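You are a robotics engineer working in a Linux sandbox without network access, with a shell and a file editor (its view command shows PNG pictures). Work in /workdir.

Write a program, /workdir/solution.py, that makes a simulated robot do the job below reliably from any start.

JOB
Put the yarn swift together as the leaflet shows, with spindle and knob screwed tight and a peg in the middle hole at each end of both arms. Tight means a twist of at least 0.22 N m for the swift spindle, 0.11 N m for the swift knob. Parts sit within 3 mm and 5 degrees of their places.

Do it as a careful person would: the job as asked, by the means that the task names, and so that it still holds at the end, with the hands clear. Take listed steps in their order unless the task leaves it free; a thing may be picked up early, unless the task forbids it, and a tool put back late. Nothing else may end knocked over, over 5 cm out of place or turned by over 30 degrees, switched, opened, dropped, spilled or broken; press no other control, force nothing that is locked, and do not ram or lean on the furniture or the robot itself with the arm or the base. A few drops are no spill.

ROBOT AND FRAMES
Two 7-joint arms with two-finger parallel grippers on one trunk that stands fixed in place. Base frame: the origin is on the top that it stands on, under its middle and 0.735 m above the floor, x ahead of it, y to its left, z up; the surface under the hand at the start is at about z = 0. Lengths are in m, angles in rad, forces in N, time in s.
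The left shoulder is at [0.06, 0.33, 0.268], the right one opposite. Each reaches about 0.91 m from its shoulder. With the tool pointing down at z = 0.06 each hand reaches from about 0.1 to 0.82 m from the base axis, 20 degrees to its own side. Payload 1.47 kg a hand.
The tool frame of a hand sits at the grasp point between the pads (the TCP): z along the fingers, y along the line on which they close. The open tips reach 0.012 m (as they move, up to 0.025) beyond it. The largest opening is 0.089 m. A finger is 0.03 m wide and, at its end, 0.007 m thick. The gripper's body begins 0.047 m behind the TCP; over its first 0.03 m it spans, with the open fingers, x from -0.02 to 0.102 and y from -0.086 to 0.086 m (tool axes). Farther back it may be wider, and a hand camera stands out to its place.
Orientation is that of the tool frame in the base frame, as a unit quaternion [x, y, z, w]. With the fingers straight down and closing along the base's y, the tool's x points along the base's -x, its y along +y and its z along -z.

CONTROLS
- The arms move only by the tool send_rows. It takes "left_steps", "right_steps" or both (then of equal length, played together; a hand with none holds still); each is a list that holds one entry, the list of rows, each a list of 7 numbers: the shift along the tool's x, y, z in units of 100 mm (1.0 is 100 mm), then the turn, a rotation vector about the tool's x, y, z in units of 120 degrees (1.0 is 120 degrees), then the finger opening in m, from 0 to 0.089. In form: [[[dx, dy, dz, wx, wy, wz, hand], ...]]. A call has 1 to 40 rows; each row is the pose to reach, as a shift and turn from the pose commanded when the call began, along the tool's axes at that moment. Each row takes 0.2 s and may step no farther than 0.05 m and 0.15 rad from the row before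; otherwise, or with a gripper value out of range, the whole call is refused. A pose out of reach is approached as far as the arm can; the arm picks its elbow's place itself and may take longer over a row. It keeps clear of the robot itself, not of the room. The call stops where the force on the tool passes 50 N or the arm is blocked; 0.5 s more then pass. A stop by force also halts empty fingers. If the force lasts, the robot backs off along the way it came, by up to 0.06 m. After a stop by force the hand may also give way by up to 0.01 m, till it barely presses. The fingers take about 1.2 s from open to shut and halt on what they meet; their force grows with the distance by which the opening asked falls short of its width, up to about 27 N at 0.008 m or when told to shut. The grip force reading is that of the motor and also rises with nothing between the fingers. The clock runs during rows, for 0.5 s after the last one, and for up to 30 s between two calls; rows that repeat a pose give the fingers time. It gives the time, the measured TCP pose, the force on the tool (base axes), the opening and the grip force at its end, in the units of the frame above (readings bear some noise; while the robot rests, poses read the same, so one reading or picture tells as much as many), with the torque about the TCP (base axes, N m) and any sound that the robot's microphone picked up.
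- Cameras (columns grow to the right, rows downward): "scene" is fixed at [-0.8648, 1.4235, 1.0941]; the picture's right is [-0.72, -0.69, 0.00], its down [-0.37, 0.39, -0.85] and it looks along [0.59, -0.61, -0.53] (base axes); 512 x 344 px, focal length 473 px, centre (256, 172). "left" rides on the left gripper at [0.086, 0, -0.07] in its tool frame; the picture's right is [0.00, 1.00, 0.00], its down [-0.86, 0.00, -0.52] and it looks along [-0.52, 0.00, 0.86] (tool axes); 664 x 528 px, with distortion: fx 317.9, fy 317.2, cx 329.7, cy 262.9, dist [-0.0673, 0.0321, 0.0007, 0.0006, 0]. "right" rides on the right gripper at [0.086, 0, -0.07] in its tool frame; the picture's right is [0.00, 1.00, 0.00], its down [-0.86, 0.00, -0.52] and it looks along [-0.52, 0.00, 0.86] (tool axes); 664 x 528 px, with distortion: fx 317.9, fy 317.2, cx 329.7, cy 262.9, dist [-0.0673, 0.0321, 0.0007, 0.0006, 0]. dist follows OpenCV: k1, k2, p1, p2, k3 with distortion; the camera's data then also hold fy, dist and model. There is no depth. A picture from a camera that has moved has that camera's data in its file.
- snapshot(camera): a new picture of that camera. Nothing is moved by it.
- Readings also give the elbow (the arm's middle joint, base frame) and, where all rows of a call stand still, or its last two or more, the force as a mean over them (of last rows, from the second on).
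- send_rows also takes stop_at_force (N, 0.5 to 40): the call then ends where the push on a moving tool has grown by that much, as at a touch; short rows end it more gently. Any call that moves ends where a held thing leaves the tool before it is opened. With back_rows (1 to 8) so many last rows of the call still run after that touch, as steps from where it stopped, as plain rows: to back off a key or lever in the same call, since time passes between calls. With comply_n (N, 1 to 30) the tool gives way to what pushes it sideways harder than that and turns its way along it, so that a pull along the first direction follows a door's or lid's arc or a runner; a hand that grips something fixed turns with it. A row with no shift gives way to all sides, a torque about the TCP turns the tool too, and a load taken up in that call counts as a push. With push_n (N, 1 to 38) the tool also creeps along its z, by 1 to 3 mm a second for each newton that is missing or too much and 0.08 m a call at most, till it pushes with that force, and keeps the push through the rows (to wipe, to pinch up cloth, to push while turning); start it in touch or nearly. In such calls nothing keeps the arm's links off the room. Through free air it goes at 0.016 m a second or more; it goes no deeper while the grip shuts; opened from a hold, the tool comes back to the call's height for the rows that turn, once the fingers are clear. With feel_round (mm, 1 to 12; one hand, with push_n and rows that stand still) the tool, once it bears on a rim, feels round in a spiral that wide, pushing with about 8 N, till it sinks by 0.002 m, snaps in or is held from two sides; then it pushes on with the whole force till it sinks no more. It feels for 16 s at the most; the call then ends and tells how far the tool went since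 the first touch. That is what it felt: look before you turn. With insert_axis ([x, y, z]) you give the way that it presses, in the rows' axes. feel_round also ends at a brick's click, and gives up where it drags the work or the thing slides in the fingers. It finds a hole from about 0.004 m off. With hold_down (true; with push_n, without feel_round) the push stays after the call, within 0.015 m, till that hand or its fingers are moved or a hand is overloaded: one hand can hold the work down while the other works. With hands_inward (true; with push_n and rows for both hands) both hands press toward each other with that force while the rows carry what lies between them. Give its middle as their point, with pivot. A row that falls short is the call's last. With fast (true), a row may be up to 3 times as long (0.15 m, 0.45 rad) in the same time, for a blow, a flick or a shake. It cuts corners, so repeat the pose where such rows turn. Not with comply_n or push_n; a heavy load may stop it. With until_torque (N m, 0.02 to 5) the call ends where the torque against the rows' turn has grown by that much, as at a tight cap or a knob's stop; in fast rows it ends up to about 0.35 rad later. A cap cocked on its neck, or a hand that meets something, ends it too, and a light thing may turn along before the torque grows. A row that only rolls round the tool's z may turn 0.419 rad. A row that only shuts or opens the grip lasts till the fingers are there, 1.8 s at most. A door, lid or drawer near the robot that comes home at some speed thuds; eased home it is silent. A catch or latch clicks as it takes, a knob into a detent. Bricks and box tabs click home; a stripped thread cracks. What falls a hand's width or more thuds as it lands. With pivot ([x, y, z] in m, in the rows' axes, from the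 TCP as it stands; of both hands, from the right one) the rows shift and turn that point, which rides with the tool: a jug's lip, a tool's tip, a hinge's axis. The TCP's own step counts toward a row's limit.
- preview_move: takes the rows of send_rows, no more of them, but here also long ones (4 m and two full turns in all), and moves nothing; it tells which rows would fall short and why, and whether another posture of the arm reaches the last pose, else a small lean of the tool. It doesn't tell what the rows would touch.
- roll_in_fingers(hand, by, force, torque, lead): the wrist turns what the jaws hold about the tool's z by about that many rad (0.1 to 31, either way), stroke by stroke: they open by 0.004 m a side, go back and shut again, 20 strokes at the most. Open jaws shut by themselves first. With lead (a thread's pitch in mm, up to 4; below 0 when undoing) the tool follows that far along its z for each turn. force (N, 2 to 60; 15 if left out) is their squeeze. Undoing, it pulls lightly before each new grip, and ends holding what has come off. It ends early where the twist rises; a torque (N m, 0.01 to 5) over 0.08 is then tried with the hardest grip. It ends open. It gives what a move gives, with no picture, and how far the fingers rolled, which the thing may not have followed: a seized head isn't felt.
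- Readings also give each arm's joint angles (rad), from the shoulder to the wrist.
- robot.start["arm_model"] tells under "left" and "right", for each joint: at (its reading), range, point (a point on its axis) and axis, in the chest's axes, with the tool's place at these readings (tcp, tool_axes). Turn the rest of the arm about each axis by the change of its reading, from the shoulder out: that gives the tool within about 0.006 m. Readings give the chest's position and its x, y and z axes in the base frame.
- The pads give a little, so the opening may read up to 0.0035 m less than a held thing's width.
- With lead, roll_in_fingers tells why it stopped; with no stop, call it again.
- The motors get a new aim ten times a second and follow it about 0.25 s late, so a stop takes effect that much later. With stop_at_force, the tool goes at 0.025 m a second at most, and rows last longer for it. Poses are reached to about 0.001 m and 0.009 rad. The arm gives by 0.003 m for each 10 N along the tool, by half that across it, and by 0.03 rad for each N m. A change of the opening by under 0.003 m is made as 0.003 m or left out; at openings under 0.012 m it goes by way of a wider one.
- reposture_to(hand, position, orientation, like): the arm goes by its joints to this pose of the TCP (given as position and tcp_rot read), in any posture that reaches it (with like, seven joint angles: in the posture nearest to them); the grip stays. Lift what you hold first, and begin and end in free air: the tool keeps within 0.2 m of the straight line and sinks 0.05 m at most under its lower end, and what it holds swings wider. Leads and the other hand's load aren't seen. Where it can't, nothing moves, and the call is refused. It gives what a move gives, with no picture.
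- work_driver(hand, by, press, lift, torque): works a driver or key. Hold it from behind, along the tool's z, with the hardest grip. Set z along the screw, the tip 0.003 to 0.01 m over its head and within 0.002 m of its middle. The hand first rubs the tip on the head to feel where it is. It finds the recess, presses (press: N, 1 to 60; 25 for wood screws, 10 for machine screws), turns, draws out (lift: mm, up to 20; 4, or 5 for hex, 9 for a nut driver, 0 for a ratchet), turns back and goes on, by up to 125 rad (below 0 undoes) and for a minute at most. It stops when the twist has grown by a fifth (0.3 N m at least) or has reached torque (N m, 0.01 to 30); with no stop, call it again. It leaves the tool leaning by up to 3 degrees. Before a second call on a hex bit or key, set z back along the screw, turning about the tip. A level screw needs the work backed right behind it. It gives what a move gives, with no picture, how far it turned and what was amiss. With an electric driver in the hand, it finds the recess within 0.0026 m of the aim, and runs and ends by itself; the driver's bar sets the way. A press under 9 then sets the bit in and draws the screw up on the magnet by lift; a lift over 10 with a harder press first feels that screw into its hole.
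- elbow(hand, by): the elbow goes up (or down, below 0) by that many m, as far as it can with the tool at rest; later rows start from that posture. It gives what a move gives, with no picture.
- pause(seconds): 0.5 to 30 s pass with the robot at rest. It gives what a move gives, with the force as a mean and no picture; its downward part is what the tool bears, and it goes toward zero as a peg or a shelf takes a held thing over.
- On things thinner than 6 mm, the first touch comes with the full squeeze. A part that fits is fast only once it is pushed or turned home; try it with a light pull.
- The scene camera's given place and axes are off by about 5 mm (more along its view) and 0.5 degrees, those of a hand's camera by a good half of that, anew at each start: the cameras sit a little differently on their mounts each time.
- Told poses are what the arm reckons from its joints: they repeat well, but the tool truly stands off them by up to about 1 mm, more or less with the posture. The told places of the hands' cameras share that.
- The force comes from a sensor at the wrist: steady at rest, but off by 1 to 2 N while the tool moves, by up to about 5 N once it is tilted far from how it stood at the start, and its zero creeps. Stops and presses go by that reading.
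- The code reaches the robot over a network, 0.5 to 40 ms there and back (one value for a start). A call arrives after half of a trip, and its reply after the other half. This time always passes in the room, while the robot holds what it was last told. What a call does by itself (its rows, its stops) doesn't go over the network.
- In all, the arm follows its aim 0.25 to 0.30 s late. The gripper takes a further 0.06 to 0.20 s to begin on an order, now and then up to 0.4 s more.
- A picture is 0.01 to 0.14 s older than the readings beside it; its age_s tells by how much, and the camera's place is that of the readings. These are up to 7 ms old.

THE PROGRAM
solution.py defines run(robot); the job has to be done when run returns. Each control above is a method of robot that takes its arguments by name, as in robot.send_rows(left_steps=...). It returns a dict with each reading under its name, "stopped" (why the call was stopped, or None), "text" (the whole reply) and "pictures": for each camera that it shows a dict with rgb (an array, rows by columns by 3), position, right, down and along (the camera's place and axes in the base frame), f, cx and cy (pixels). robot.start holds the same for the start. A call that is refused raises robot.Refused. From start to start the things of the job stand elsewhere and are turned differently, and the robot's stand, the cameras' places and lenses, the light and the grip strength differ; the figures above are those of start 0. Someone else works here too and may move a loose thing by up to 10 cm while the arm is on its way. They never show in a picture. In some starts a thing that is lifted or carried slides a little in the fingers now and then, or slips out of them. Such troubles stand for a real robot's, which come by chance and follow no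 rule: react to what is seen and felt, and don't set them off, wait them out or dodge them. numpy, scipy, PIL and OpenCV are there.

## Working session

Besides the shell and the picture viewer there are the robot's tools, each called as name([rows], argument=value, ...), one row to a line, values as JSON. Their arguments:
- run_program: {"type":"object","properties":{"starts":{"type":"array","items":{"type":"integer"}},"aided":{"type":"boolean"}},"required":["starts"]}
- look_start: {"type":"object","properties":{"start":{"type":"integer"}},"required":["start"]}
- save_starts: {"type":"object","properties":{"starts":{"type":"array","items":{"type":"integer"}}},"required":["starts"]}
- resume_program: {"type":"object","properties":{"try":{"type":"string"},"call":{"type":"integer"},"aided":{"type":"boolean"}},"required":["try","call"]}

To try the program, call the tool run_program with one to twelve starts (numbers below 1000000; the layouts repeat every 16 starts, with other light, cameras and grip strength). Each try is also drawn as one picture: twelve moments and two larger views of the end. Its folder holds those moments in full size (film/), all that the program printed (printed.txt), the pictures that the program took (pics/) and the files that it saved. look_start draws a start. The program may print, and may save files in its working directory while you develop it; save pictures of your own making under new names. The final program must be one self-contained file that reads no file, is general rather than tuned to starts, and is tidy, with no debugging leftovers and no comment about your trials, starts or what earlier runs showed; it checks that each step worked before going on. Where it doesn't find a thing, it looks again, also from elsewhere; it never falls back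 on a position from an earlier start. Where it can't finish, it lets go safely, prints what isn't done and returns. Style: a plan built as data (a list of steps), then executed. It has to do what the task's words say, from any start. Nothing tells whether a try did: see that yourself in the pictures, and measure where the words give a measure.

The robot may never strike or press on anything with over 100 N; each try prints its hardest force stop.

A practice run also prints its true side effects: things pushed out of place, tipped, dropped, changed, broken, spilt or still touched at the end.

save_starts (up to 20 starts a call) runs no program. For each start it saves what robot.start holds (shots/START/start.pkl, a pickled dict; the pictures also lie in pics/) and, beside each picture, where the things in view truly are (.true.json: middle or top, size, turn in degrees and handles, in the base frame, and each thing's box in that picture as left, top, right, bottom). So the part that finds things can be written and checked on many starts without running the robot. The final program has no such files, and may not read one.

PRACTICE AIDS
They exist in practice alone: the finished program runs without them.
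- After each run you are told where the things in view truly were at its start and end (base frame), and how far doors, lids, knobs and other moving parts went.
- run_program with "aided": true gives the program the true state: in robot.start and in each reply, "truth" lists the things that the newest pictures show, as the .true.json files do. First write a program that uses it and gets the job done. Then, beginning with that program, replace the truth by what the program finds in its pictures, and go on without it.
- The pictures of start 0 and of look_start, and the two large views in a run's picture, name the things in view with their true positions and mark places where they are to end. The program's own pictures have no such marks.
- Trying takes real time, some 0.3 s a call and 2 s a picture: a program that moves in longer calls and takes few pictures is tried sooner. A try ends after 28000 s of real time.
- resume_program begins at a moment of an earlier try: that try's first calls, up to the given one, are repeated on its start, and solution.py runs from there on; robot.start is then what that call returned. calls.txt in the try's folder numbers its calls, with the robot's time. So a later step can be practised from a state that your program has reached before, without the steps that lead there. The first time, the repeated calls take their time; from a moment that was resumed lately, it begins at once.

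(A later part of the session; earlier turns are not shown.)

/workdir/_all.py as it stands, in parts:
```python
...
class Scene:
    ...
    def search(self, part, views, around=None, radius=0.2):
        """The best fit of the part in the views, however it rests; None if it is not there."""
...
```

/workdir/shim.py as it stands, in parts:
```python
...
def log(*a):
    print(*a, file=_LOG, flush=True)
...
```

```bash
cd /workdir && awk '/shot 168 /{p=1} p' runs/046_start103/log.txt | grep -v "send \|  M " | head -24 | cut -c1-230; python sh.py 046_start103 157:150 167:150 168:150
```

```text
      #741 shot 168 right
  ! sight_swift the swift is not seen where it stood
  !! the swift is not seen where it stood
      #744 1672s repo r n0 {'hand': 'right', 'position': [0.1319, -0.7437, 0.3298], 'orientation': [0.764105835987934, -0.6450893510631119, 0.0010001385287800146, 0.0010001385287801143], 'like': [-1.4, -0.25, 0.0, 2.0, 0.0, 1.4, 0
      #747 shot 169 left
      #749 shot 170 left
    sight_swift ('sh0.90', [('lower foot', '0.96', '(304.0 52.8 9.0 y-92.6 t0.0)'), ('lower arm', '0.79', '(304.0 52.8 63.4 y-18.5 t0.0)'), ('upper arm', '0.99', '(304.0 52.8 63.4 y71.3 t0.0)')], 'err [-1.  -0.2 -0. ] true [0.305,
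      #754 shot 171 right
      #756 shot 172 right
    sight_swift ('sh0.92', [('lower foot', '0.96', '(303.3 52.8 9.0 y-92.4 t0.0)'), ('lower arm', '0.87', '(303.3 52.8 63.4 y-18.3 t0.0)'), ('upper arm', '0.98', '(303.3 52.8 63.4 y71.5 t0.0)')], 'err [-1.7 -0.2 -0. ] true [0.305,
    in_place ('peg 3', False, 'sh0.06', 'd0.0', '(257.4 -84.8 81.4 y71.5 t0.1)', 'err [-69.5  56.2  96.9] true [0.327, -0.141, 0.019] y127 t90') 0.1s
      #758 shot 173 right
      #760 shot 174 right
    search ('peg 3', ('q0.97', '(299.5 -163.1 18.9 y-50.3 t90.0)', 'err [-0.9 -0.2 -0.1] true [0.327, -0.141, 0.019] y127 t90')) 5.9s
      #762 shot 175 right
      #764 shot 176 right
=== STEP 17r4 call 764
=== put peg 3
    first_in_reach to the peg 3: L [0.54, -1.01, 0.04, -4.59, -0.74, -0.09] c2.14 0.038  0.1s
      #772 shot 177 left
    locate ('peg 3', 'q0.99', '(298.8 -162.6 18.9 y129.3 t90.0)', 'err [-1.5  0.3 -0.1] true [0.327, -0.141, 0.019] y127 t90') 0.2s
    first_in_reach to the peg 3: L [0.54, -1.01, 0.04, -4.59, -0.74, -0.09] c1.66 0.038  0.0s
      #776 shot 178 left
    close_on ('peg 3', 'sh0.77', '(299.2 -162.1 18.8 y129.5 t90.0)', 'err [-0.1 -0.2 -0.2] true [0.326, -0.14, 0.019] y127 t90', 'grip', '(31.9 -0.0 56.9 y150.3 t132.8)') 0.1s
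```

View /workdir/pics/a.png

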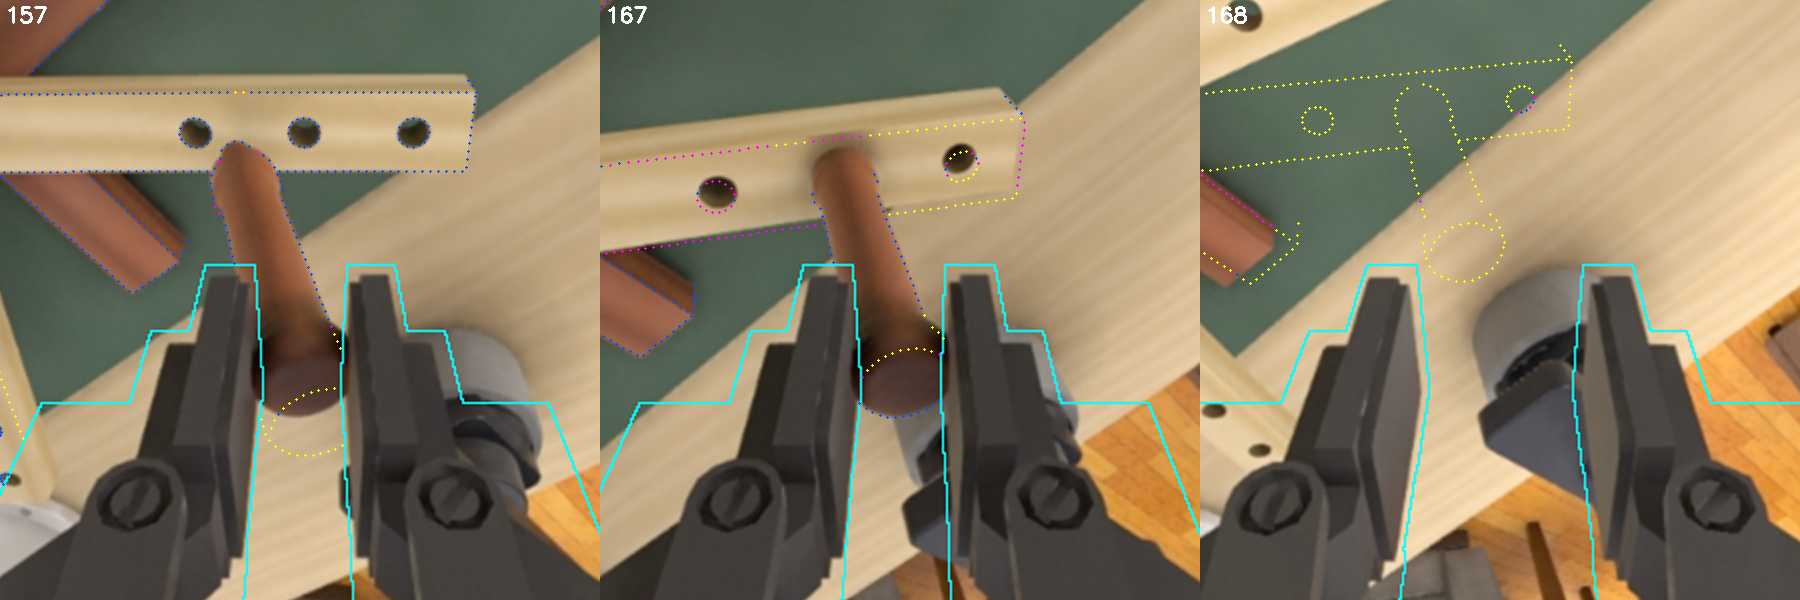

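```bash
cd /workdir && cat > t52.py <<'E'
import glob,re,sys,collections
import numpy as np
R=[]
for f in sorted(glob.glob('runs/0[234]*_start*/log.txt')):
    zs=[];state=0;sw=None
    for l in open(f):
        if 'sight_load' in l: zs=[]
        m=re.search(r'rock sh\S+ hole z ([\d.]+).*depth (\S+)',l)
        if m: zs.append(float(m[1]));dep=float(m[2])
        if 'steer_in (True' in l: state=1
        if 'steer_in (False' in l: print('   FAIL',f.split('/')[1],zs)
        m=re.search(r"sight_swift.*?\((\S+) (\S+) \S+ y\S+ t0.0\).*?63.4 y(\S+)",l.replace("('",' '). replace("'(",'(',1))
        m=re.search(r"lower foot', '[\d.]+', '\((\S+) (\S+) .*?63.4 y(\S+)",l)
        if m:
            now=np.array([float(m[k]) for k in (1,2,3)])
            if state==1: R.append((zs[-1],zs[0],min(zs),len(zs),dep,f.split('/')[1],(now-sw).round(1)));state=0
            sw=now
R.sort(key=lambda r:r[0])
for r in R[:14]: print(r)
print('...',len(R),np.percentile([r[0] for r in R],[10,50,90]),np.percentile([r[1] for r in R],[3,10,50,90,100]))
for r in R[14:]:
    if abs(r[6][2])>2 or np.abs(r[6][:2]).max()>2: print(r)
E
python t52.py
```

```text
   FAIL 023_start19 [80.43, 76.13, 82.75]
   FAIL 046_start108 [81.36, 78.22, 78.46, 78.69, 78.34, 78.07, 78.13, 78.1, 78.18]
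   FAIL 046_start108 [78.22, 75.32, 75.41, 75.12, 81.23, 81.19, 81.43, 81.37, 81.13, 80.09, 80.17, 78.91, 77.63]
   FAIL 046_start108 [81.4, 78.32, 78.86, 79.78, 81.23, 81.32, 81.31, 81.29, 81.32, 81.38, 81.3, 81.24, 80.99]
(77.96, 79.2, 77.96, 9, 17.36, '046_start103', array([ 5.7,  6.2, 19.9]))
(78.08, 79.03, 72.04, 7, 16.3, '046_start103', array([ 8. , -4.2, 34.9]))
(79.34, 80.99, 79.34, 9, 16.53, '037_start59', array([-0.2,  0. , -0.3]))
(79.39, 81.0, 79.39, 9, 16.5, '042_start81', array([-0.2, -0.3, -0.2]))
(79.64, 80.88, 79.64, 6, 15.75, '042_start67', array([-0.4,  0. ,  0. ]))
(79.64, 80.86, 79.64, 9, 17.62, '046_start111', array([-0.1,  0.4,  0. ]))
(79.71, 81.07, 79.71, 7, 15.99, '042_start81', array([ 0.1, -0.1,  0. ]))
(79.72, 81.28, 79.72, 9, 17.04, '032_start41', array([-0.1,  0. ,  0. ]))
(79.74, 80.86, 79.74, 8, 17.02, '046_start103', array([-0.3,  0.2, -0.1]))
(79.8, 81.17, 79.8, 9, 17.31, '046_start103', array([-0.2,  0.1, -0.3]))
(79.81, 81.01, 79.81, 7, 16.4, '032_start32', array([-0.1,  0.3,  0. ]))
(79.87, 80.89, 79.87, 8, 16.91, '037_start62', array([-0.1, -0.1,  0. ]))
(79.89, 81.44, 79.89, 9, 16.92, '037_start39', array([ 0. ,  0.2, -0.6]))
(79.89, 81.44, 79.89, 7, 16.32, '042_start77', array([-0.4, -0.1,  0. ]))
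... 98 [79.807 80.35  80.739] [80.7282 80.987  81.415  81.743  82.01  ]
(80.28, 81.33, 80.28, 4, 7.39, '042_start76', array([ 1.2,  7. , -0.3]))
```

```bash
cd /workdir && wc -l src/* && cat src/f_job.py
```

```text
  228 src/a_geom.py
  268 src/b_see.py
  218 src/c_find.py
  269 src/d_hand.py
  390 src/e_work.py
  441 src/f_job.py
 1814 total
# ---------------------------------------------------------------- the job

STROKE = (-0.75, -5.45)     # the tool's twist at the beginning and the end of a screwing stroke
TRIES = 3                   # to put a part in, each after a fresh look
ATTEMPTS = 6                # for each step


class Job(Bench):
    """The steps that the plan is made of."""
    home = None     # the pose in which the lower foot was found

    def take_stock(self, step):
        """Find the board and all the parts."""
        views = self.survey()
        every = sum(views.values(), [])
        self.scene.find_board(every)
        foot = self.parts['lower foot']
        found = self.scene.search(foot, every, around=self.scene.board.middle, radius=0.13)
        if found is None:
            raise Setback('the lower foot is not seen on the board')
        foot.pose = found.pose
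        for hand in self.hands:
            self.calibrate(hand, foot, views[hand])
        for part in self.parts.values():
            if part.shape is not RACK:
                found = self.scene.search(part, every)
                part.pose = found.pose if found else part.pose
        self.scene.find_board(every)
        pegs = np.array([part.pose[:2, 3] for part in self.scene.known() if part.shape is PEG])
        if len(pegs) > 1:
            row = np.linalg.svd(pegs - pegs.mean(0))[2][0]
            self.parts['rack'].pose = pose((*pegs.mean(0), BOARD_TOP), (0, 0, heading(row)))
        backward = foot.pose[:3, 0] @ self.scene.board.pose[:3, 0] < 0
        self.home = foot.pose = squared(foot) @ about(z=PI * backward)
        foot.base = self.scene.board

    # Putting a part on

    def seat(self, step):
        """Where the step's part comes to rest."""
        return shift(z=step.rest) @ self.parts[step.on].pose @ step.offset

    def put(self, step):
        """Bring a part to its seat, and see that it sits there."""
        part, seat, partner = self.parts[step.part], self.seat(step), self.partner(step)
        if not part.base:
            self.make_sure_of(part)
            self.uncover(part)
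            self.make_room(part.at(seat))
            if part.shape is PEG and part.lies:     # in the rack, it can be taken by its head
                detour = self.into_rack(part)
                self.insert(self.fetch(part, self.seat(detour), self.hands), detour)
            uncrossed = [hand for hand in self.hands
                         if not partner or hand.outward * (seat - partner.pose)[1, 3] > -0.15]
            hand = self.fetch(part, seat, uncrossed)
            self.insert(hand, step)
            self.sight_swift(views := [hand.look()])
            if self.in_place(part, views):
                return
        if not self.still_on(part):
            raise Setback(f'the {part.name} is not seen in its place')

    def into_rack(self, peg):
        """The step that stands a peg in the rack, in the hole with the most room round it."""
        others = self.scene.known(peg, self.parts['rack'])
        steps = [Step(Job.put, peg.name, 'rack', shift(x, 0, RACK.height), entry=0.016) for x in RACK_HOLES]
        return max(steps, key=lambda step: min(other.gap(peg.at(self.seat(step)).skin()) for other in others))

    def still_on(self, part):
        """Whether a mounted part is seen in its place from above; if not, it counts as loose again."""
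        self.sight_swift(views := self.overlook(part.middle))
        if not self.in_place(part, views):
            part.base = None
        return part.base is not None

    def uncover(self, part):
        """If the swift's arms keep the hands from a part, swing them aside for as long as it takes to move it."""
        def room(angle):
            return min(arm.at(arm.pose @ about(z=angle)).gap(part.skin(), 2) for arm in self.arms())

        if len(self.arms()) == 2 and room(0.0) < 0.045 and not (room(0.0) and self.grasp_options(part, None, self.hands)):
            self.swing_arms(max((-0.65, -0.35, 0.35, 0.65), key=room), leeway=0.1)
            self.set_down(self.pick(part, self.hands).hand)
            self.swing_arms(0.0)

    def make_room(self, bar):
        """Clear loose parts away from where a bar is to go."""
        for other in self.scene.known(bar) if bar.shape.length else ():
            if not other.base and other.shape not in (BLOCK, RACK) and in_the_way(other, bar):
                self.set_down(self.pick(other, self.hands).hand)

    def choose_seating(self, hand, step):
        """How to turn the load on its seat, so that the hand has room and reach."""
        shape, seat, here, options = hand.load.shape, self.seat(step), hand.polar(hand.aim, hand.twist), []
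        for tcp in seatings(hand, shape, hand.grip, seat, Terrain(self.scene, 0.004, hand.load)):
            there = hand.polar(tcp)
            cost = hand.strain(tcp) + 0.1 * abs(there[1] + there[3] - here[1] - here[3])
            if shape is KNOB:   # leave the wrist a whole stroke
                cost += abs(there[3] - STROKE[0])
            if shape is PEG:    # an arm's rocking is best seen from its side
                cost += 0.5 * abs(tcp[:3, 0] @ seat[:3, 0])
            options.append(Option(cost, hand, tcp, step.entry + 0.03))
        return inv(seat) @ self.first_in_reach(options, f'to the place of the {step.part}').tcp @ hand.grip

    def insert(self, hand, step):
        """Sight the load and its seat in one picture, bring them together and let go."""
        part, base = hand.load, self.parts[step.on]
        for _ in range(TRIES):
            turn = self.choose_seating(hand, step)
            self.travel(hand, shift(z=step.entry + 0.03) @ self.seat(step) @ turn @ inv(hand.grip))
            if self.partner(step) and self.other(hand).opening > 0:
                self.hold_peg(self.other(hand), self.partner(step))
            view, free_force = hand.look(), hand.force
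            self.sight_load(hand, view)
            if base in self.mounted():
                self.sight_swift([view])
            goal = self.seat(step) @ turn @ inv(hand.grip)
            hand.glide(shift(z=step.entry + 0.004) @ goal, 0.01)
            if step.enter(self, hand, step, free_force):
                break
            hand.rise(goal[2, 3] + step.entry + 0.01 - hand.aim[2, 3], 0.004)
        else:
            raise Setback(f'the {part.name} does not go into its place')
        self.release(hand)
        part.pose, part.base = self.seat(step), base if base in self.mounted() else None
        hand.rise(HOVER)
        self.empty_hands()

    def feel_in(self, hand, step, free_force):
        """Bring the load home by feel alone."""
        return hand.sink((hand.tcp - hand.load.pose + self.seat(step))[2, 3], free_force)

    def find_nut(self, hand, step, free_force):
        """Feel the load down to its nut.  Drawn out, it would take the feet along, so in doubt a look decides."""
        return self.feel_in(hand, step, free_force) or self.in_place(hand.load.at(self.seat(step)), [hand.look()])

    def catch_thread(self, hand, step, free_force):
        """Feel the load onto its thread and give it a first turn; it is on if it then holds against a light pull."""
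        if self.feel_in(hand, step, free_force):
            hand.roll(hand.twist - STROKE[1], 0.12, push_n=5, until_torque=0.15)
            hand.ease(free_force)
        holds = hand.send(line(hand.aim, shift(z=0.005) @ hand.aim, 0.0005), stop_at_force=2)
        hand.ease(free_force)
        return holds

    def steer_in(self, hand, step, _):
        """Lower a peg into a free arm.  That rocks on the spindle at the least push, so a touch is seen, not felt."""
        peg, arm = hand.load, self.parts[step.on]

        def offset():
            """The hole's place, and the way to it from the peg's tip."""
            seen = fit([arm], [hand.look()], ROCKING, others=self.scene.known(arm))
            if seen.share() < 0.4:
                raise Setback(f'the {arm.name} is not seen under the {peg.name}')
            hole = (seen.pose @ step.offset)[:3, 3]
            return hole[2], hole - apply(peg.pose, [(0, 0, -step.entry)])[0]

        self.sight_load(hand, hand.look())
        level, way = offset()
        top = hand.tcp[2, 3] + way[2]
        for depth in (0.0065, step.entry - 0.0015):
            for radius in RADII[:8]:
                centre = shift(*way[:2], top - depth - hand.aim[2, 3]) @ hand.aim
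                blocked = hand.send(line(hand.aim, centre, 0.001), stop_at_force=3)
                if radius:
                    hand.circle(centre, radius, 0)
                height, way = offset()
                if height > level - 0.001 and not blocked:
                    break
            else:
                return False
            way = np.zeros(3)
        for _ in range(7):      # till the shoulder bears on the arm
            hand.send([shift(z=-0.0007) @ hand.aim])
            if offset()[0] < level - 0.0006:
                return True
        return False

    def enter_peg(self, hand, step, free_force):
        held = self.other(hand).opening == 0
        return (self.feel_in if held else self.steer_in)(hand, step, free_force)

    def partner(self, step):
        """The peg, if there is one, that already stands in the arm on which the step puts another."""
        return next((part for part in self.mounted() if part.shape is PEG and part.base.name == step.on), None)

    def hold_peg(self, hand, peg):
        """Grip a peg where it stands, so that its arm cannot rock and shake it out."""
        grasp = self.first_in_reach(self.grasp_options(peg, None, [hand]), f'to hold the {peg.name}')
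        grip = inv(peg.pose) @ grasp.tcp
        self.travel(hand, grasp.hover)
        hand.set_opening(grasp.opening)
        self.sight_swift([hand.look()])
        self.close_on(hand, peg, peg.pose @ grip)
        hand.load = None

    # Screwing

    def on_axis(self, hand, part, twist, height=0.008):
        """The tool's pose for turning a standing part, with the finger tips at that height on it."""
        place = apply(part.pose, [(0, 0, height + TIP)])[0]
        return pose(place) @ tool(heading(place - hand.shoulder) + twist)

    def turner(self, part):
        return min(self.hands, key=lambda hand: hand.strain(self.on_axis(hand, part, -PI)))

    def straddle(self, hand, part, twist, height=0.008):
        """Come down round a mounted part, with open fingers."""
        self.travel(hand, shift(z=HOVER) @ self.on_axis(hand, part, twist, height))
        hand.set_opening(part.shape.width + 0.016)
        self.sight_swift([hand.look()])
        hand.descend(self.on_axis(hand, part, twist, height), f'the {part.name}')

    def let_go(self, hand):
        self.release(hand)
        hand.aim = hand.tcp
        hand.rise(HOVER)

    def screw(self, step):
        """Turn a part down its thread, stroke by stroke, till it comes to bear on its seat."""
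        part = self.parts[step.part]
        hand = self.turner(part)
        self.straddle(hand, part, STROKE[0])
        for _ in range(14):
            hand.set_opening(0.0)
            if hand.roll(hand.twist - STROKE[1], 0.12, push_n=7, until_torque=0.15):
                break
            hand.set_opening(part.shape.width + 0.012)
            part.pose = shift(z=max(self.seat(step)[2, 3] - part.pose[2, 3], -0.0009)) @ part.pose
            hand.aim = hand.tcp
            hand.roll(hand.twist - STROKE[0], 0.4)
            hand.glide(self.on_axis(hand, part, STROKE[0]))
        else:
            raise Setback(f'the {part.name} turns and turns without coming to bear')
        self.let_go(hand)
        part.pose = self.seat(step)
        self.sight_swift(views := [hand.look()])
        if not self.in_place(part, views) and not self.in_place(part, self.overlook(part.middle)):
            raise Setback(f'the {part.name} has stopped turning, but is not seen down on its seat')

    def centre(self, step):
        """If the swift has crept over the board, slide it back by the part on its axis."""
        part, foot = self.parts[step.part], self.parts['lower foot']
        distance, angle = apart(foot.pose, self.home)
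        if distance > 0.0015 or angle > 0.03:
            hand = self.turner(part)
            self.straddle(hand, part, np.clip(hand.twist, STROKE[1], STROKE[0]))
            hand.set_opening(0.0)
            move = self.home @ inv(foot.pose)
            hand.drag(move @ hand.tcp)
            self.let_go(hand)
            for each in self.mounted():
                each.pose = move @ each.pose
            self.sight_swift([hand.look()])

    def steady(self):
        """Hold a foot by its end, leaning away from the middle.  Returns the hand that holds it."""
        feet, options = [self.parts['lower foot'], self.parts['upper foot']], []
        terrain = Terrain(self.scene, 0.003, *feet)
        for hand, foot, end, pitch in itertools.product(self.hands, feet, (0, PI), (-0.4, -0.25, -0.55)):
            tcp = foot.pose @ about(z=end) @ shift(0.1, 0, 0.018) @ tool(PI, pitch) @ shift(z=-0.015)
            side = hand.outward * (tcp - foot.pose)[1, 3]
            if side > -0.03 and terrain.clearance(apply(tcp, gripper_points(0.048))) > 0:
                turner = self.other(hand).strain(self.on_axis(self.other(hand), feet[0], -PI))
                options.append(Option(hand.strain(tcp) + turner + abs(pitch + 0.4) - 15 * side, hand, tcp))
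        hold = self.first_in_reach(options, 'to hold the feet')
        hand, grip = hold.hand, inv(feet[0].pose) @ hold.tcp
        self.travel(hand, hold.hover)
        hand.set_opening(0.048)
        self.sight_swift([hand.look()])
        hand.descend(feet[0].pose @ grip, 'the foot')
        hand.set_opening(0.0)
        return hand

    def tighten(self, step):
        """Twist a part till it bears the torque.  The feet are kept still by the other hand, or by a push."""
        part, holder, options = self.parts[step.part], None if step.push else self.steady(), []
        free = [hand for hand in self.hands if hand is not holder]
        for hand, twist in itertools.product(free, np.arange(-4.9, -0.7, 0.3)):
            tcp = self.on_axis(hand, part, twist)
            cost = hand.strain(tcp) + apart(hand.aim, tcp)[0]
            if holder:      # keep the camera on the far side
                cost += 10 * (tcp @ about(z=0.2))[:3, 0] @ (holder.tcp - tcp)[:3, 3]
            options.append(Option(cost, hand, tcp))
        chosen = self.first_in_reach(options, f'to the {part.name}')
        hand, twist = chosen.hand, chosen.hand.polar(chosen.tcp)[3]
        self.straddle(hand, part, twist)
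        push = {'push_n': step.push} if step.push else {}
        for torque in step.torques:     # a weak grip slips before it reaches the first
            hand.set_opening(0.0)
            if tight := hand.roll(0.48, 0.012, until_torque=torque, **push):
                break
            self.release(hand)
            hand.glide(self.on_axis(hand, part, twist))
        for each in filter(None, (hand, holder)):
            self.let_go(each)
            self.park(each)
        if not tight:
            self.screw(step)
            raise Setback(f'the {part.name} did not bear the twist')

    # Finishing

    def square_arms(self, step):
        self.swing_arms(0.0, step.leeway)

    def swing_arms(self, angle, leeway=0.035):
        """Press on the arms beside the knob's place, and swing them till they stand at that angle to the feet."""
        foot, spindle, arms = self.parts['lower foot'], self.parts['spindle'], self.arms()
        for _ in range(4):
            swing = np.mean([wrap(heading(arm.pose[:3, 0]) - heading(foot.pose[:3, 0]) - angle, PI / 2) for arm in arms])
            if abs(swing) < leeway:
                return
            hand = self.turner(spindle)
            self.straddle(hand, spindle, -PI, height=0.066)
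            hand.lower(arms[0].pose[2, 3] + LOWER_ARM.height + TIP - 0.006, 3, 0.001)
            hand.roll(swing, 0.02, push_n=8)
            hand.aim = hand.tcp
            hand.rise(HOVER, 0.005)
            for part in self.mounted():
                if part.shape in (*ARMS, PEG):
                    part.pose = foot.pose @ about(z=-swing) @ inv(foot.pose) @ part.pose
            self.sight_swift([hand.look()])
        raise Setback('the arms do not stay where they are swung')

    def recount(self):
        """Find again any peg that has left its hole."""
        for peg in [part for part in self.mounted() if part.shape is PEG and not self.still_on(part)]:
            self.seek(peg)

    def inspect(self, step):
        """See that all the pegs still stand; put back those that do not, and then look again."""
        self.recount()
        missing = [each for each in step.steps if not self.parts[each.part].base]
        for each in missing:
            self.put(each)
        if missing:
            raise Setback('pegs had left their holes')

    def empty_hands(self):
        for hand in self.hands:
            hand.aim = hand.tcp
            if hand.load is None and hand.opening == 0:
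                self.let_go(hand)
        for hand in self.hands:
            if hand.load is not None and hand.load.shape is PEG:
                with contextlib.suppress(Setback):
                    self.insert(hand, self.into_rack(hand.load))
            if hand.load is not None:
                self.set_down(hand)

    def carry_out(self, step):
        """Do a step; after a setback, start anew with empty hands and a fresh look.  Returns whether it is done."""
        self.chosen, self.failed = [], []
        for attempt in range(ATTEMPTS):
            try:
                if attempt:
                    self.empty_hands()
                if attempt and self.mounted():
                    self.find_swift()
                    self.recount()
                for hand in self.hands:
                    if hand.skewed:
                        self.park(hand)
                step.action(self, step)
                return True
            except Setback as setback:
                print(f'{step}: {setback}')
                self.failed += self.chosen[-1:]
        return False

    def withdraw(self):
        """Leave with empty hands; a load that finds no free spot is lowered where it is till it rests."""
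        try:
            self.empty_hands()
        except Setback as setback:
            print(setback)
        for hand in self.hands:
            try:
                if hand.load is not None:
                    hand.lower(0.0, 3, 0.003)
                    self.let_go(hand)
                self.park(hand)
            except Setback as setback:
                print(setback)


@dataclass
class Step:
    action: object
    part: str = ''
    on: str = ''                    # the part that it is placed by
    offset: np.ndarray = None       # its place in that part's frame
    rest: float = 0.0               # how far above its place it comes to rest on a thread
    entry: float = 0.0              # how far above its rest it meets the rim or the tip
    enter: object = Job.feel_in     # how it is brought home from there
    torques: tuple = ()             # the twist to reach, and the least that will do
    push: float = 0.0
    leeway: float = 0.0             # the swing of the arms that may remain
    steps: tuple = ()               # whose work is looked over

    def __str__(self):
        return f"{self.action.__name__.replace('_', ' ')} {self.part}".strip()


PARTS = {'lower foot': LOWER_FOOT, 'upper foot': UPPER_FOOT, 'lower arm': LOWER_ARM, 'upper arm': UPPER_ARM,
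         **{f'peg {k}': PEG for k in range(1, 5)}, 'spindle': SPINDLE, 'knob': KNOB,
         'lower ring': RING, 'upper ring': RING, 'block': BLOCK, 'rack': RACK}
CROSSWISE = about(z=PI / 2)
SPINDLE_PLACE = ('spindle', 'lower foot', shift(z=0.022))
KNOB_PLACE = ('knob', 'spindle', shift(z=0.0584))
PEG_STEPS = tuple(Step(Job.put, f'peg {k}', arm, shift(end * PEG_HOLES[1], 0, 0.018), entry=0.016, enter=Job.enter_peg)
                  for k, (arm, end) in enumerate(itertools.product(('lower arm', 'upper arm'), (-1, 1)), 1))

PLAN = [
    Step(Job.take_stock),
    Step(Job.put, 'upper foot', 'lower foot', CROSSWISE, entry=0.022),
    Step(Job.put, *SPINDLE_PLACE, rest=0.0063, entry=0.0102, enter=Job.find_nut),
    Step(Job.screw, *SPINDLE_PLACE),
    Step(Job.centre, *SPINDLE_PLACE),
    Step(Job.tighten, *SPINDLE_PLACE, torques=(0.4, 0.3)),
    Step(Job.put, 'lower ring', 'spindle', shift(z=0.0244), entry=0.0446),
    Step(Job.put, 'lower arm', 'lower foot', shift(z=0.0544), entry=0.0366),
    Step(Job.put, 'upper arm', 'lower arm', CROSSWISE, entry=0.0276),
    Step(Job.put, 'upper ring', 'spindle', shift(z=0.0504), entry=0.0186),
    Step(Job.put, *KNOB_PLACE, rest=0.0074, entry=0.0032, enter=Job.catch_thread),
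    Step(Job.screw, *KNOB_PLACE),
    Step(Job.centre, *KNOB_PLACE),
    Step(Job.tighten, *KNOB_PLACE, torques=(0.21, 0.16), push=10),
    Step(Job.square_arms, leeway=0.035),
    *PEG_STEPS,
    Step(Job.square_arms, leeway=0.06),
    Step(Job.inspect, steps=PEG_STEPS),
]


def run(robot):
    job = Job(robot, [Part(name, shape) for name, shape in PARTS.items()])
    left_over = list(itertools.dropwhile(job.carry_out, PLAN))
    job.withdraw()
    print('Not done: ' + ', '.join(map(str, left_over)) if left_over else 'The swift is put together.')
```

```bash
cd /workdir && cat src/e_work.py
```

```text
# ---------------------------------------------------------------- handling parts

YAWS = np.arange(24) * PI / 12
TURNS = np.array([about(z=yaw) for yaw in YAWS])
TIP = finger_reach(0.0)
HOVER = 0.05    # how far above a grasp the hand stops to look
PITCHES = (0, -0.25, 0.25, -0.42, 0.42, -0.55, 0.55, 0.75, 0.95)
# The height at which a standing part is gripped, and how far the finger tips go beyond that.
GRIP_POINTS = {RING: (0.004, 0.003), KNOB: (0.008, 0.003), SPINDLE: (0.008, 0.003), PEG: (0.08, 0.029)}
# The same heights for a lying part, and how steeply the tool should best point down once the part is upright.
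LYING_GRIPS = {RING: ((0.004,), 0.0), KNOB: ((0.02, 0.012), 0.95), SPINDLE: ((0.0122,), 0.35),
               PEG: ((0.053, 0.035, 0.075, 0.005), 0.95)}
# How much wider than a part the fingers open, how near to an arm's base that lets them go, and the drawback.
OPENINGS = ((0.018, 0.085, 0.0), (0.009, 0.085, 0.6), (FULL_OPENING, 0.074, 1.2))
NUDGES = [shift(0.002 * x, 0.002 * y) for x, y in ((0, 0), (1, 1), (1, -1), (-1, 1), (-1, -1))]
SLIDES = [pose((x, 0, z), (0, turn, 0)) for x, z, turn in box((-0.007, 0, 0.007), (0, 0.007, 0.014), (-0.15, 0, 0.15))]


@dataclass
class Option:
    """A tool pose that would serve for something."""
    cost: float
    hand: Hand
    tcp: np.ndarray
    above: float = HOVER        # the height from which the hand comes down to it
    opening: float = None       # of the fingers, if it is to change
    part: Part = None           # that is to be gripped or laid down there
    direct: bool = False        # whether the part can go from this grip straight to its place

    @property
    def hover(self):
        return shift(z=self.above) @ self.tcp

    def like(self, other):
        return self.hand is other.hand and self.opening == other.opening and close(self.tcp, other.tcp)


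def grips(part):
    """Ways to take a part as it lies: the tool's pose, how much higher it may stand, its drawback, if it is direct."""
    shape, frame, axis = part.shape, part.pose, part.pose[:3, 2]
    if shape.length:
        along = pose(part.middle, (0, 0, heading(frame[:3, 0]))) @ about(y=-math.asin(frame[2, 0]))
        for end, (offset, drawback) in itertools.product((0, PI), ((0.038, 0), (0.055, 0.5), (0.0, 0.2))):
            yield (along @ about(z=end) @ shift(offset, 0, TIP + 0.003 - shape.height / 2) @ tool(0), 0.009, drawback,
                   offset > 0 and tilt(frame) < 0.25)
    elif not part.lies:
        (height, beyond), leaning = GRIP_POINTS[shape], tilt(frame) > 0.09
        centre = apply(frame, [(0, 0, height)])[0]
        yaws = heading(axis) + YAWS[::12] if leaning else heading(off_base(centre)) + YAWS
        for yaw, pitch in itertools.product(yaws, PITCHES):
            for offset in (0,) if shape is PEG else (0.011,) if pitch > 0.6 else (0, -0.004, -0.006, -0.008, 0.008):
                square = not leaning and (abs(pitch) < 0.3 if shape is RING else pitch == offset == 0)
                yield (pose(centre) @ tool(yaw, pitch) @ shift(offset, 0, beyond - TIP),
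                       0.0075 if pitch < -0.5 else 0.0035, abs(pitch) + 20 * abs(offset), shape is PEG or square)
    else:
        heights, best = LYING_GRIPS[shape]
        for height, end, pitch in itertools.product(heights, (PI, 0), PITCHES):
            slope = math.asin(axis[2]) + pitch * math.cos(end)
            yield (pose(apply(frame, [(0, 0, height)])[0]) @ tool(heading(axis) + end, pitch) @ shift(z=-0.014), 0.012,
                   min(3 * abs(slope - best), 1.5) + 20 * abs(height - heights[0]),
                   slope > 0.7 if shape is PEG else shape is SPINDLE and end == PI and 0.2 < slope < 0.6)


def pinched(part):
    """A part's pose in the tool's frame, once the closing pads have centred and squared it."""
    axis = part.pose[:3, 1 if part.shape.length else 2]
    wanted = axis * ((0, 1, 0) if part.shape.length else (1, 0, 1))
    return pose(part.middle * (1, 0, 1), np.cross(axis, wanted / norm(wanted))) @ shift(*-part.middle) @ part.pose


def seatings(hand, shape, grip, seat, terrain):
    """The tool poses that put a part in that grip on its seat with room for the gripper, the least awkward first."""
    points = gripper_points(shape.width + 0.014)
    for tcp in sorted(seat @ TURNS[::12 if shape.length else 1] @ inv(grip), key=hand.strain):
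        if hand.strain(tcp) < math.inf and terrain.clearance(apply(tcp, points)) > -0.003:
            yield tcp


def in_the_way(part, bar):
    """Whether a loose part lies under a bar's place, or so near it that the fingers would find no room."""
    return bar.gap(part.skin(), 2) < 0.008 or bar.gap([part.middle], 2) < part.shape.width / 2 + 0.03


class Bench:
    """The two hands at the table: seeing, taking and setting down."""

    def __init__(self, robot, parts):
        self.scene = Scene(parts)
        self.parts = self.scene.parts
        self.left, self.right = self.hands = [Hand(robot, side) for side in SHOULDERS]
        self.chosen, self.failed = [], []   # the options taken in the present step, and those that led to a setback

    def other(self, hand):
        return self.left if hand is self.right else self.right

    def mounted(self):
        return [part for part in self.scene.known() if part.base]

    def arms(self):
        return [part for part in self.mounted() if part.shape in ARMS]

    # Getting about

    def route(self, hand, goal):
        for margin in (0.014, 0.001):
            terrain = Terrain(self.scene, margin, *filter(None, [hand.load]), extra=self.other(hand).solids())
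            if poses := hand.route(goal, terrain):
                return poses
        raise Setback(f'the {hand.side} hand has no clear way')

    def park(self, hand):
        """Move a hand out to its side, unless it is holding something."""
        rest = hand.unpolar(0.42, 1.4 * hand.outward, 0.33, -PI)
        if hand.opening > 0 and apart(hand.tcp, rest)[0] > 0.03:
            hand.play(self.route(hand, rest))
            if hand.skewed:
                hand.straighten()

    def travel(self, hand, goal):
        self.park(self.other(hand))
        hand.play(self.route(hand, goal))

    def first_in_reach(self, options, what, suits=None):
        """The cheapest of the options that suit and that the arm can reach.  What has failed before costs more."""
        options = sorted((each for each in options if each.cost < math.inf),
                         key=lambda each: each.cost + 0.3 * sum(map(each.like, self.failed)))
        for option in itertools.islice(filter(suits, options), 150):
            hand = option.hand
            self.park(self.other(hand))
            if option.opening == FULL_OPENING != hand.opening:      # a preview goes by the fingers as they stand
                if not close(hand.aim, option.hover):
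                    self.park(hand)
                hand.set_opening(FULL_OPENING)
            with contextlib.suppress(Setback):
                if hand.reaches(self.route(hand, option.hover) + [option.tcp]):
                    self.chosen.append(option)
                    return option
        raise Setback(f'no hand has a free way {what}')

    # Seeing

    def survey(self, radius=0.37):
        """Pictures of the whole table, by hand."""
        views = {}
        for hand in self.hands:
            for azimuth in (1.15, 0.4, -0.35, -1.1):
                self.travel(hand, hand.unpolar(radius, azimuth * hand.outward, 0.33, -PI) @ about(y=0.1))
                views.setdefault(hand, []).append(hand.look())
        return views

    def calibrate(self, hand, foot, views):
        """Find how the camera sits on the hand, by looking at the foot from all round."""
        azimuth = heading(foot.middle - hand.shoulder)
        for twist, height in ((-2.6, 0.2), (-0.8, 0.1), (-2.2, 0.075), (-3.8, 0.075), (-5.3, 0.1)):
            self.travel(hand, shift(*foot.middle[:2], height) @ tool(azimuth + twist))
            views = views + [hand.look()]
        hand.mount[:] = 0
        found = fit([foot.at(squared(foot))], views, FLAT, reach=14, mount=hand.mount)
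        if min(found.share(view=len(views) - k) for k in range(1, 6)) < 0.3 or found.quality < 0.7:
            hand.mount[:] = 0
            raise Setback(f'the {hand.side} camera does not see the {foot.name} in the same place from all sides')

    def locate(self, part, hand):
        """Measure a loose part from where the hand stands; if it is not where it was, look farther and farther."""
        views = [hand.look()]
        found = measure(part, views, self.scene.known(part), reach=14)
        if found.quality < 0.7:
            nearby = self.scene.search(part, views, around=part.middle, radius=0.15)
            found = nearby if nearby and nearby.quality > found.quality else found
        if found.quality > 0.55:
            part.pose = found.pose
        else:
            self.seek(part)

    def overlook(self, place, height=0.26):
        """Two pictures of a place, from that height or as much higher as the hand needs."""
        hand = min(self.hands, key=lambda hand: abs(norm((place - hand.shoulder)[:2]) - 0.33))
        radius, azimuth = hand.polar(pose(place))[:2]
        terrain, views = Terrain(self.scene, 0.014), []
        for turn in (-0.2, 0.2):
            tcp = hand.unpolar(np.clip(radius + 0.4 * height - 0.075, 0.27, 0.55), azimuth + turn, height, 2 * turn - PI)
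            self.travel(hand, shift(z=max(0.03 - terrain.clearance(apply(tcp, hand.body())), 0)) @ tcp)
            views.append(hand.look())
        return views

    def seek(self, part):
        """Find a missing part, first from above its last place and then all over the table, and measure it closely."""
        finds, part.astray = [], False
        if part.pose is not None:
            last, part.pose = part.middle, None
            finds.append(self.scene.search(part, self.overlook(last), around=last))
        for radius in (0.3, 0.45):
            if not any(each and each.quality > SURE for each in finds):
                finds.append(self.scene.search(part, sum(self.survey(radius).values(), [])))
        if not any(finds):
            raise Setback(f'the {part.name} is nowhere to be seen')
        found = max(filter(None, finds), key=lambda each: each.quality)
        part.pose = found.pose
        closer = measure(part, self.overlook(part.middle, 0.1), self.scene.known(part), reach=14)
        if closer.quality > found.quality - 0.1:
            part.pose = closer.pose

    def make_sure_of(self, part):
        if part.pose is None or part.astray:
            self.seek(part)

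    def sight_swift(self, views, moves=(np.eye(4),)):
        """Measure where the swift stands and how its arms are swung.  Moves are guesses at how it was shifted."""
        parts = [part for part in self.mounted() if part.shape is not PEG]
        pegs = [(part, inv(part.base.pose) @ part.pose) for part in self.mounted() if part.shape is PEG]

        def attempt(move, swing=0.0, reach=14):
            guess = [part.at(move @ part.pose @ about(z=swing * (part.shape in ARMS))) for part in parts]
            return fit(guess, views, LEVEL, swing=0.1, reach=reach, others=self.scene.known(*parts))

        found = max(map(attempt, moves), key=Fit.share)
        if found.share() < 0.82:    # a wide search may take one long edge of a bar for another
            found = max([found] + [attempt(nudge, reach=4) for nudge in NUDGES], key=Fit.share)
        if found.share() < 0.6 and any(part.shape in ARMS for part in parts):
            found = max([found] + [attempt(moves[0], swing) for swing in np.arange(-0.75, 0.8, 0.1)], key=Fit.share)
        if found.share() < 0.45:
            raise Setback('the swift is not seen where it stood')
        for part, fitted in zip(parts, found.parts):
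            part.pose = fitted.pose
        for peg, offset in pegs:
            peg.pose = peg.base.pose @ offset

    def find_swift(self):
        """Look for the swift from above, also some way from where it stood."""
        foot = self.parts['lower foot']
        views = self.overlook(foot.middle)
        try:
            self.sight_swift(views)
        except Setback:
            loose = Scene([part for part in self.scene.known() if not part.base], self.scene.board)
            moves = [frame @ about(z=yaw) @ inv(foot.pose) for yaw in np.arange(4) * PI / 2
                     for frame in loose.candidates(foot, UPRIGHT, views, foot.middle, 0.15)]
            self.sight_swift(views, [np.eye(4)] + [move for move in moves if move[0, 0] > 0.7])

    def sight_load(self, hand, view):
        """Measure how the load sits in the fingers; it is taken to have slid only where that fits clearly better."""
        load, pads = hand.load, hand.tcp @ shift(z=0.015)
        sway = 0.12 * (load.shape is PEG)       # held by its head, a peg can lean toward either finger

        def attempt(slide, slack):
            guess = load.at(pads @ slide @ inv(pads) @ load.pose)
            return fit([guess], [view], slack + sway * np.eye(6)[3], pads, reach=11, others=self.scene.known(load))

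        found, slides = attempt(np.eye(4), IN_FINGERS), [np.eye(4)]
        if found.quality < 0.75:
            slides = [slide @ about(x) for slide in SLIDES for x in {-sway, 0, sway}]
        slid = max((attempt(slide, SLIDING) for slide in slides), key=lambda each: each.quality)
        found = slid if slid.quality > found.quality + 0.15 else found
        if found.share() < 0.3:
            raise Setback(f'the {load.name} is not seen in the fingers as it was taken')
        load.pose, hand.grip = found.pose, inv(hand.tcp) @ found.pose

    def in_place(self, part, views):
        """Whether a mounted part is seen where it belongs."""
        found = fit([part], views, IN_PLACE, reach=8, others=self.scene.known(part))
        play = 0.008 if part.shape is PEG else 0.003    # a peg swings with its arm
        return found.share() > 0.4 and apart(found.pose, part.pose)[0] < play and tilt(found.pose) < 0.07

    # Taking and setting down

    def grasp_options(self, part, seat, hands):
        terrain, surroundings, options = Terrain(self.scene, 0.003, part), Terrain(self.scene, 0.004, part), []
        for tcp, spare, drawback, direct in grips(part):
            for gap, keep_out, cramped in OPENINGS:
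                opening = min(round(part.shape.width + gap + 0.004 * (part.shape is PEG), 3), FULL_OPENING)
                points = np.vstack([gripper_points(each) for each in np.linspace(opening, part.shape.width, 3)])
                tips = apply(tcp, box((-0.015, 0.015), (-opening / 2, opening / 2), (finger_reach(opening),)))
                rise = max(0.0008 - terrain.clearance(apply(tcp, points)), 0)
                if rise <= spare and norm(off_base(tips), axis=1).min() > keep_out:
                    break
            else:
                continue
            tcp = shift(z=rise) @ tcp
            for hand in hands:
                cost = hand.strain(tcp)
                if cost < math.inf:
                    ends = [tcp] if seat is None else seatings(hand, part.shape, inv(tcp) @ part.pose, seat, surroundings)
                    onward = next(map(hand.strain, ends), math.inf) if direct else math.inf
                    distance, angle = apart(hand.aim, shift(z=HOVER) @ tcp)
                    shallow = 100 * rise + 1500 * max(rise - 0.4 * part.shape.height, 0)
                    cost += drawback + cramped + shallow + min(onward, 4) + min(10 * distance + angle, 0.5)
                    options.append(Option(cost, hand, tcp, opening=opening, part=part, direct=onward < 4))
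        return options

    def pick(self, part, hands, seat=None, alike=()):
        """Pick the part up, in a grip from which it can go to its seat if there is one.

        If one of the alike parts is easier to take, the two change names.
        """
        self.make_sure_of(part)
        what, failed = f'to the {part.name}', []
        for _ in range(6):
            options = [option for each in (part, *alike) for option in self.grasp_options(each, seat, hands)]
            try:
                planned = self.first_in_reach(options, what, lambda option: not any(map(option.like, failed)))
            except Setback:
                part.astray = True
                raise
            part.pose, planned.part.pose, hand = planned.part.pose, part.pose, planned.hand
            self.travel(hand, planned.hover)
            hand.set_opening(planned.opening)
            self.locate(part, hand)
            options = [each for each in self.grasp_options(part, seat, [hand]) if close(each.hover, hand.aim)]
            try:
                grasp = self.first_in_reach(options, what)
            except Setback:
                failed.append(planned)
                continue
            hand.set_opening(grasp.opening)
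            self.close_on(hand, part, grasp.tcp)
            hand.rise(0.02, step=0.005)
            return grasp
        raise Setback(f'no grasp on the {part.name} holds good at a close look')

    def close_on(self, hand, part, tcp):
        """Come down round the part, see that it is still there, and grip it."""
        hand.descend(tcp, f'the {part.name}')
        found = fit([part], [hand.look()], BETWEEN_FINGERS, shift(*part.middle), reach=8, others=self.scene.known(part))
        if found.share() < 0.3 or apart(found.pose, part.pose)[0] > 0.005:
            raise Setback(f'the {part.name} is not between the fingers')
        opening = hand.opening
        hand.set_opening(0.0)
        if not -0.004 < hand.width - part.shape.width < 0.005:
            width = hand.width
            hand.set_opening(opening)
            raise Setback(f'the fingers closed to {width * 1000:.0f} mm, which is not the width of the {part.name}')
        hand.load, hand.grip = part, pinched(part.at(inv(hand.tcp) @ found.pose))
        hand.source = hand.tcp @ hand.grip

    def release(self, hand):
        hand.load = None
        hand.set_opening(round(hand.width + 0.014, 3))

    def laying_options(self, hand):
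        """Ways to lay the load, level or tilted as it was taken, on a spot of the board that the swift leaves free."""
        part, terrain = hand.load, Terrain(self.scene, 0.018, hand.load)
        body = np.vstack([hand.body(), gripper_points(round(hand.width + 0.014, 3))])
        site = [Part('arm', LOWER_ARM, self.parts['lower foot'].pose @ about(z=yaw)) for yaw in (0, PI / 2)]
        taken = part.at(hand.source)
        rests = [squared(taken, dip=0)]
        if part.shape is KNOB and taken.lies:   # let go nearly upright, it rights itself
            rests[:0] = [levelled(taken.pose, share) for share in (1.0, 0.85)]
        if not close(rests[-1], taken.pose):
            rests.append(taken.pose)
        yaws = YAWS[::3] - heading(taken.pose[:3, 0]) * bool(part.shape.length)
        spots = apply(self.scene.board.pose, box(np.arange(-0.4, 0.41, 0.04), np.arange(-0.11, 0.12, 0.037), (0,)))
        for drawback, rest in enumerate(rests):
            lowest = apply(rest, part.shape.corners)[:, 2].min()
            centred = shift(*-part.at(rest).middle[:2], BOARD_TOP - lowest) @ rest
            for spot, yaw in itertools.product(spots, yaws):
                laid = part.at(pose(spot, (0, 0, yaw)) @ centred)
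                tcp = laid.pose @ inv(hand.grip)
                strain = hand.strain(tcp)
                if strain < math.inf and terrain.clearance(apply(tcp, body)) > -0.003:
                    distance, angle = apart(hand.aim, tcp)
                    awkward = (20 * max(0.28 - norm(off_base(spot)), 0) + 5 * any(in_the_way(laid, arm) for arm in site)
                               + 3 * (self.scene.off_board(laid.skin()).max() > 0) + 2 * drawback)
                    cost = strain + awkward + 3 * distance + 0.2 * angle
                    yield Option(cost, hand, tcp, 0.03, part=part.at(squared(laid)))

    def set_down(self, hand, seat=None):
        """Lay the load on a free spot; given its seat, so that a hand can take it from there to the seat."""
        def suits(spot):
            return seat is None or any(grasp.direct and grasp.hand.strain(grasp.tcp) < 0.4
                                       for grasp in self.grasp_options(spot.part, seat, self.hands))

        part = hand.load
        spot = self.first_in_reach(self.laying_options(hand), f'to set the {part.name} down', suits)
        self.travel(hand, spot.hover)
        hand.lower(spot.tcp[2, 3] - 0.008, 3, 0.002)
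        self.release(hand)
        part.pose = spot.part.pose
        hand.rise(HOVER)
        self.locate(part, hand)

    def fetch(self, part, seat, hands):
        """Get the part into a hand that can seat it; set it down and take it anew if the first grip will not do."""
        alike = [each for each in self.scene.known(part)
                 if each.shape is part.shape and not each.base and each.lies == part.lies]
        for _ in range(3):
            grasp = self.pick(part, hands, seat, alike)
            if grasp.direct:
                return grasp.hand
            self.set_down(grasp.hand, seat)
        raise Setback(f'the {part.name} cannot be gripped so that it reaches its place')
```

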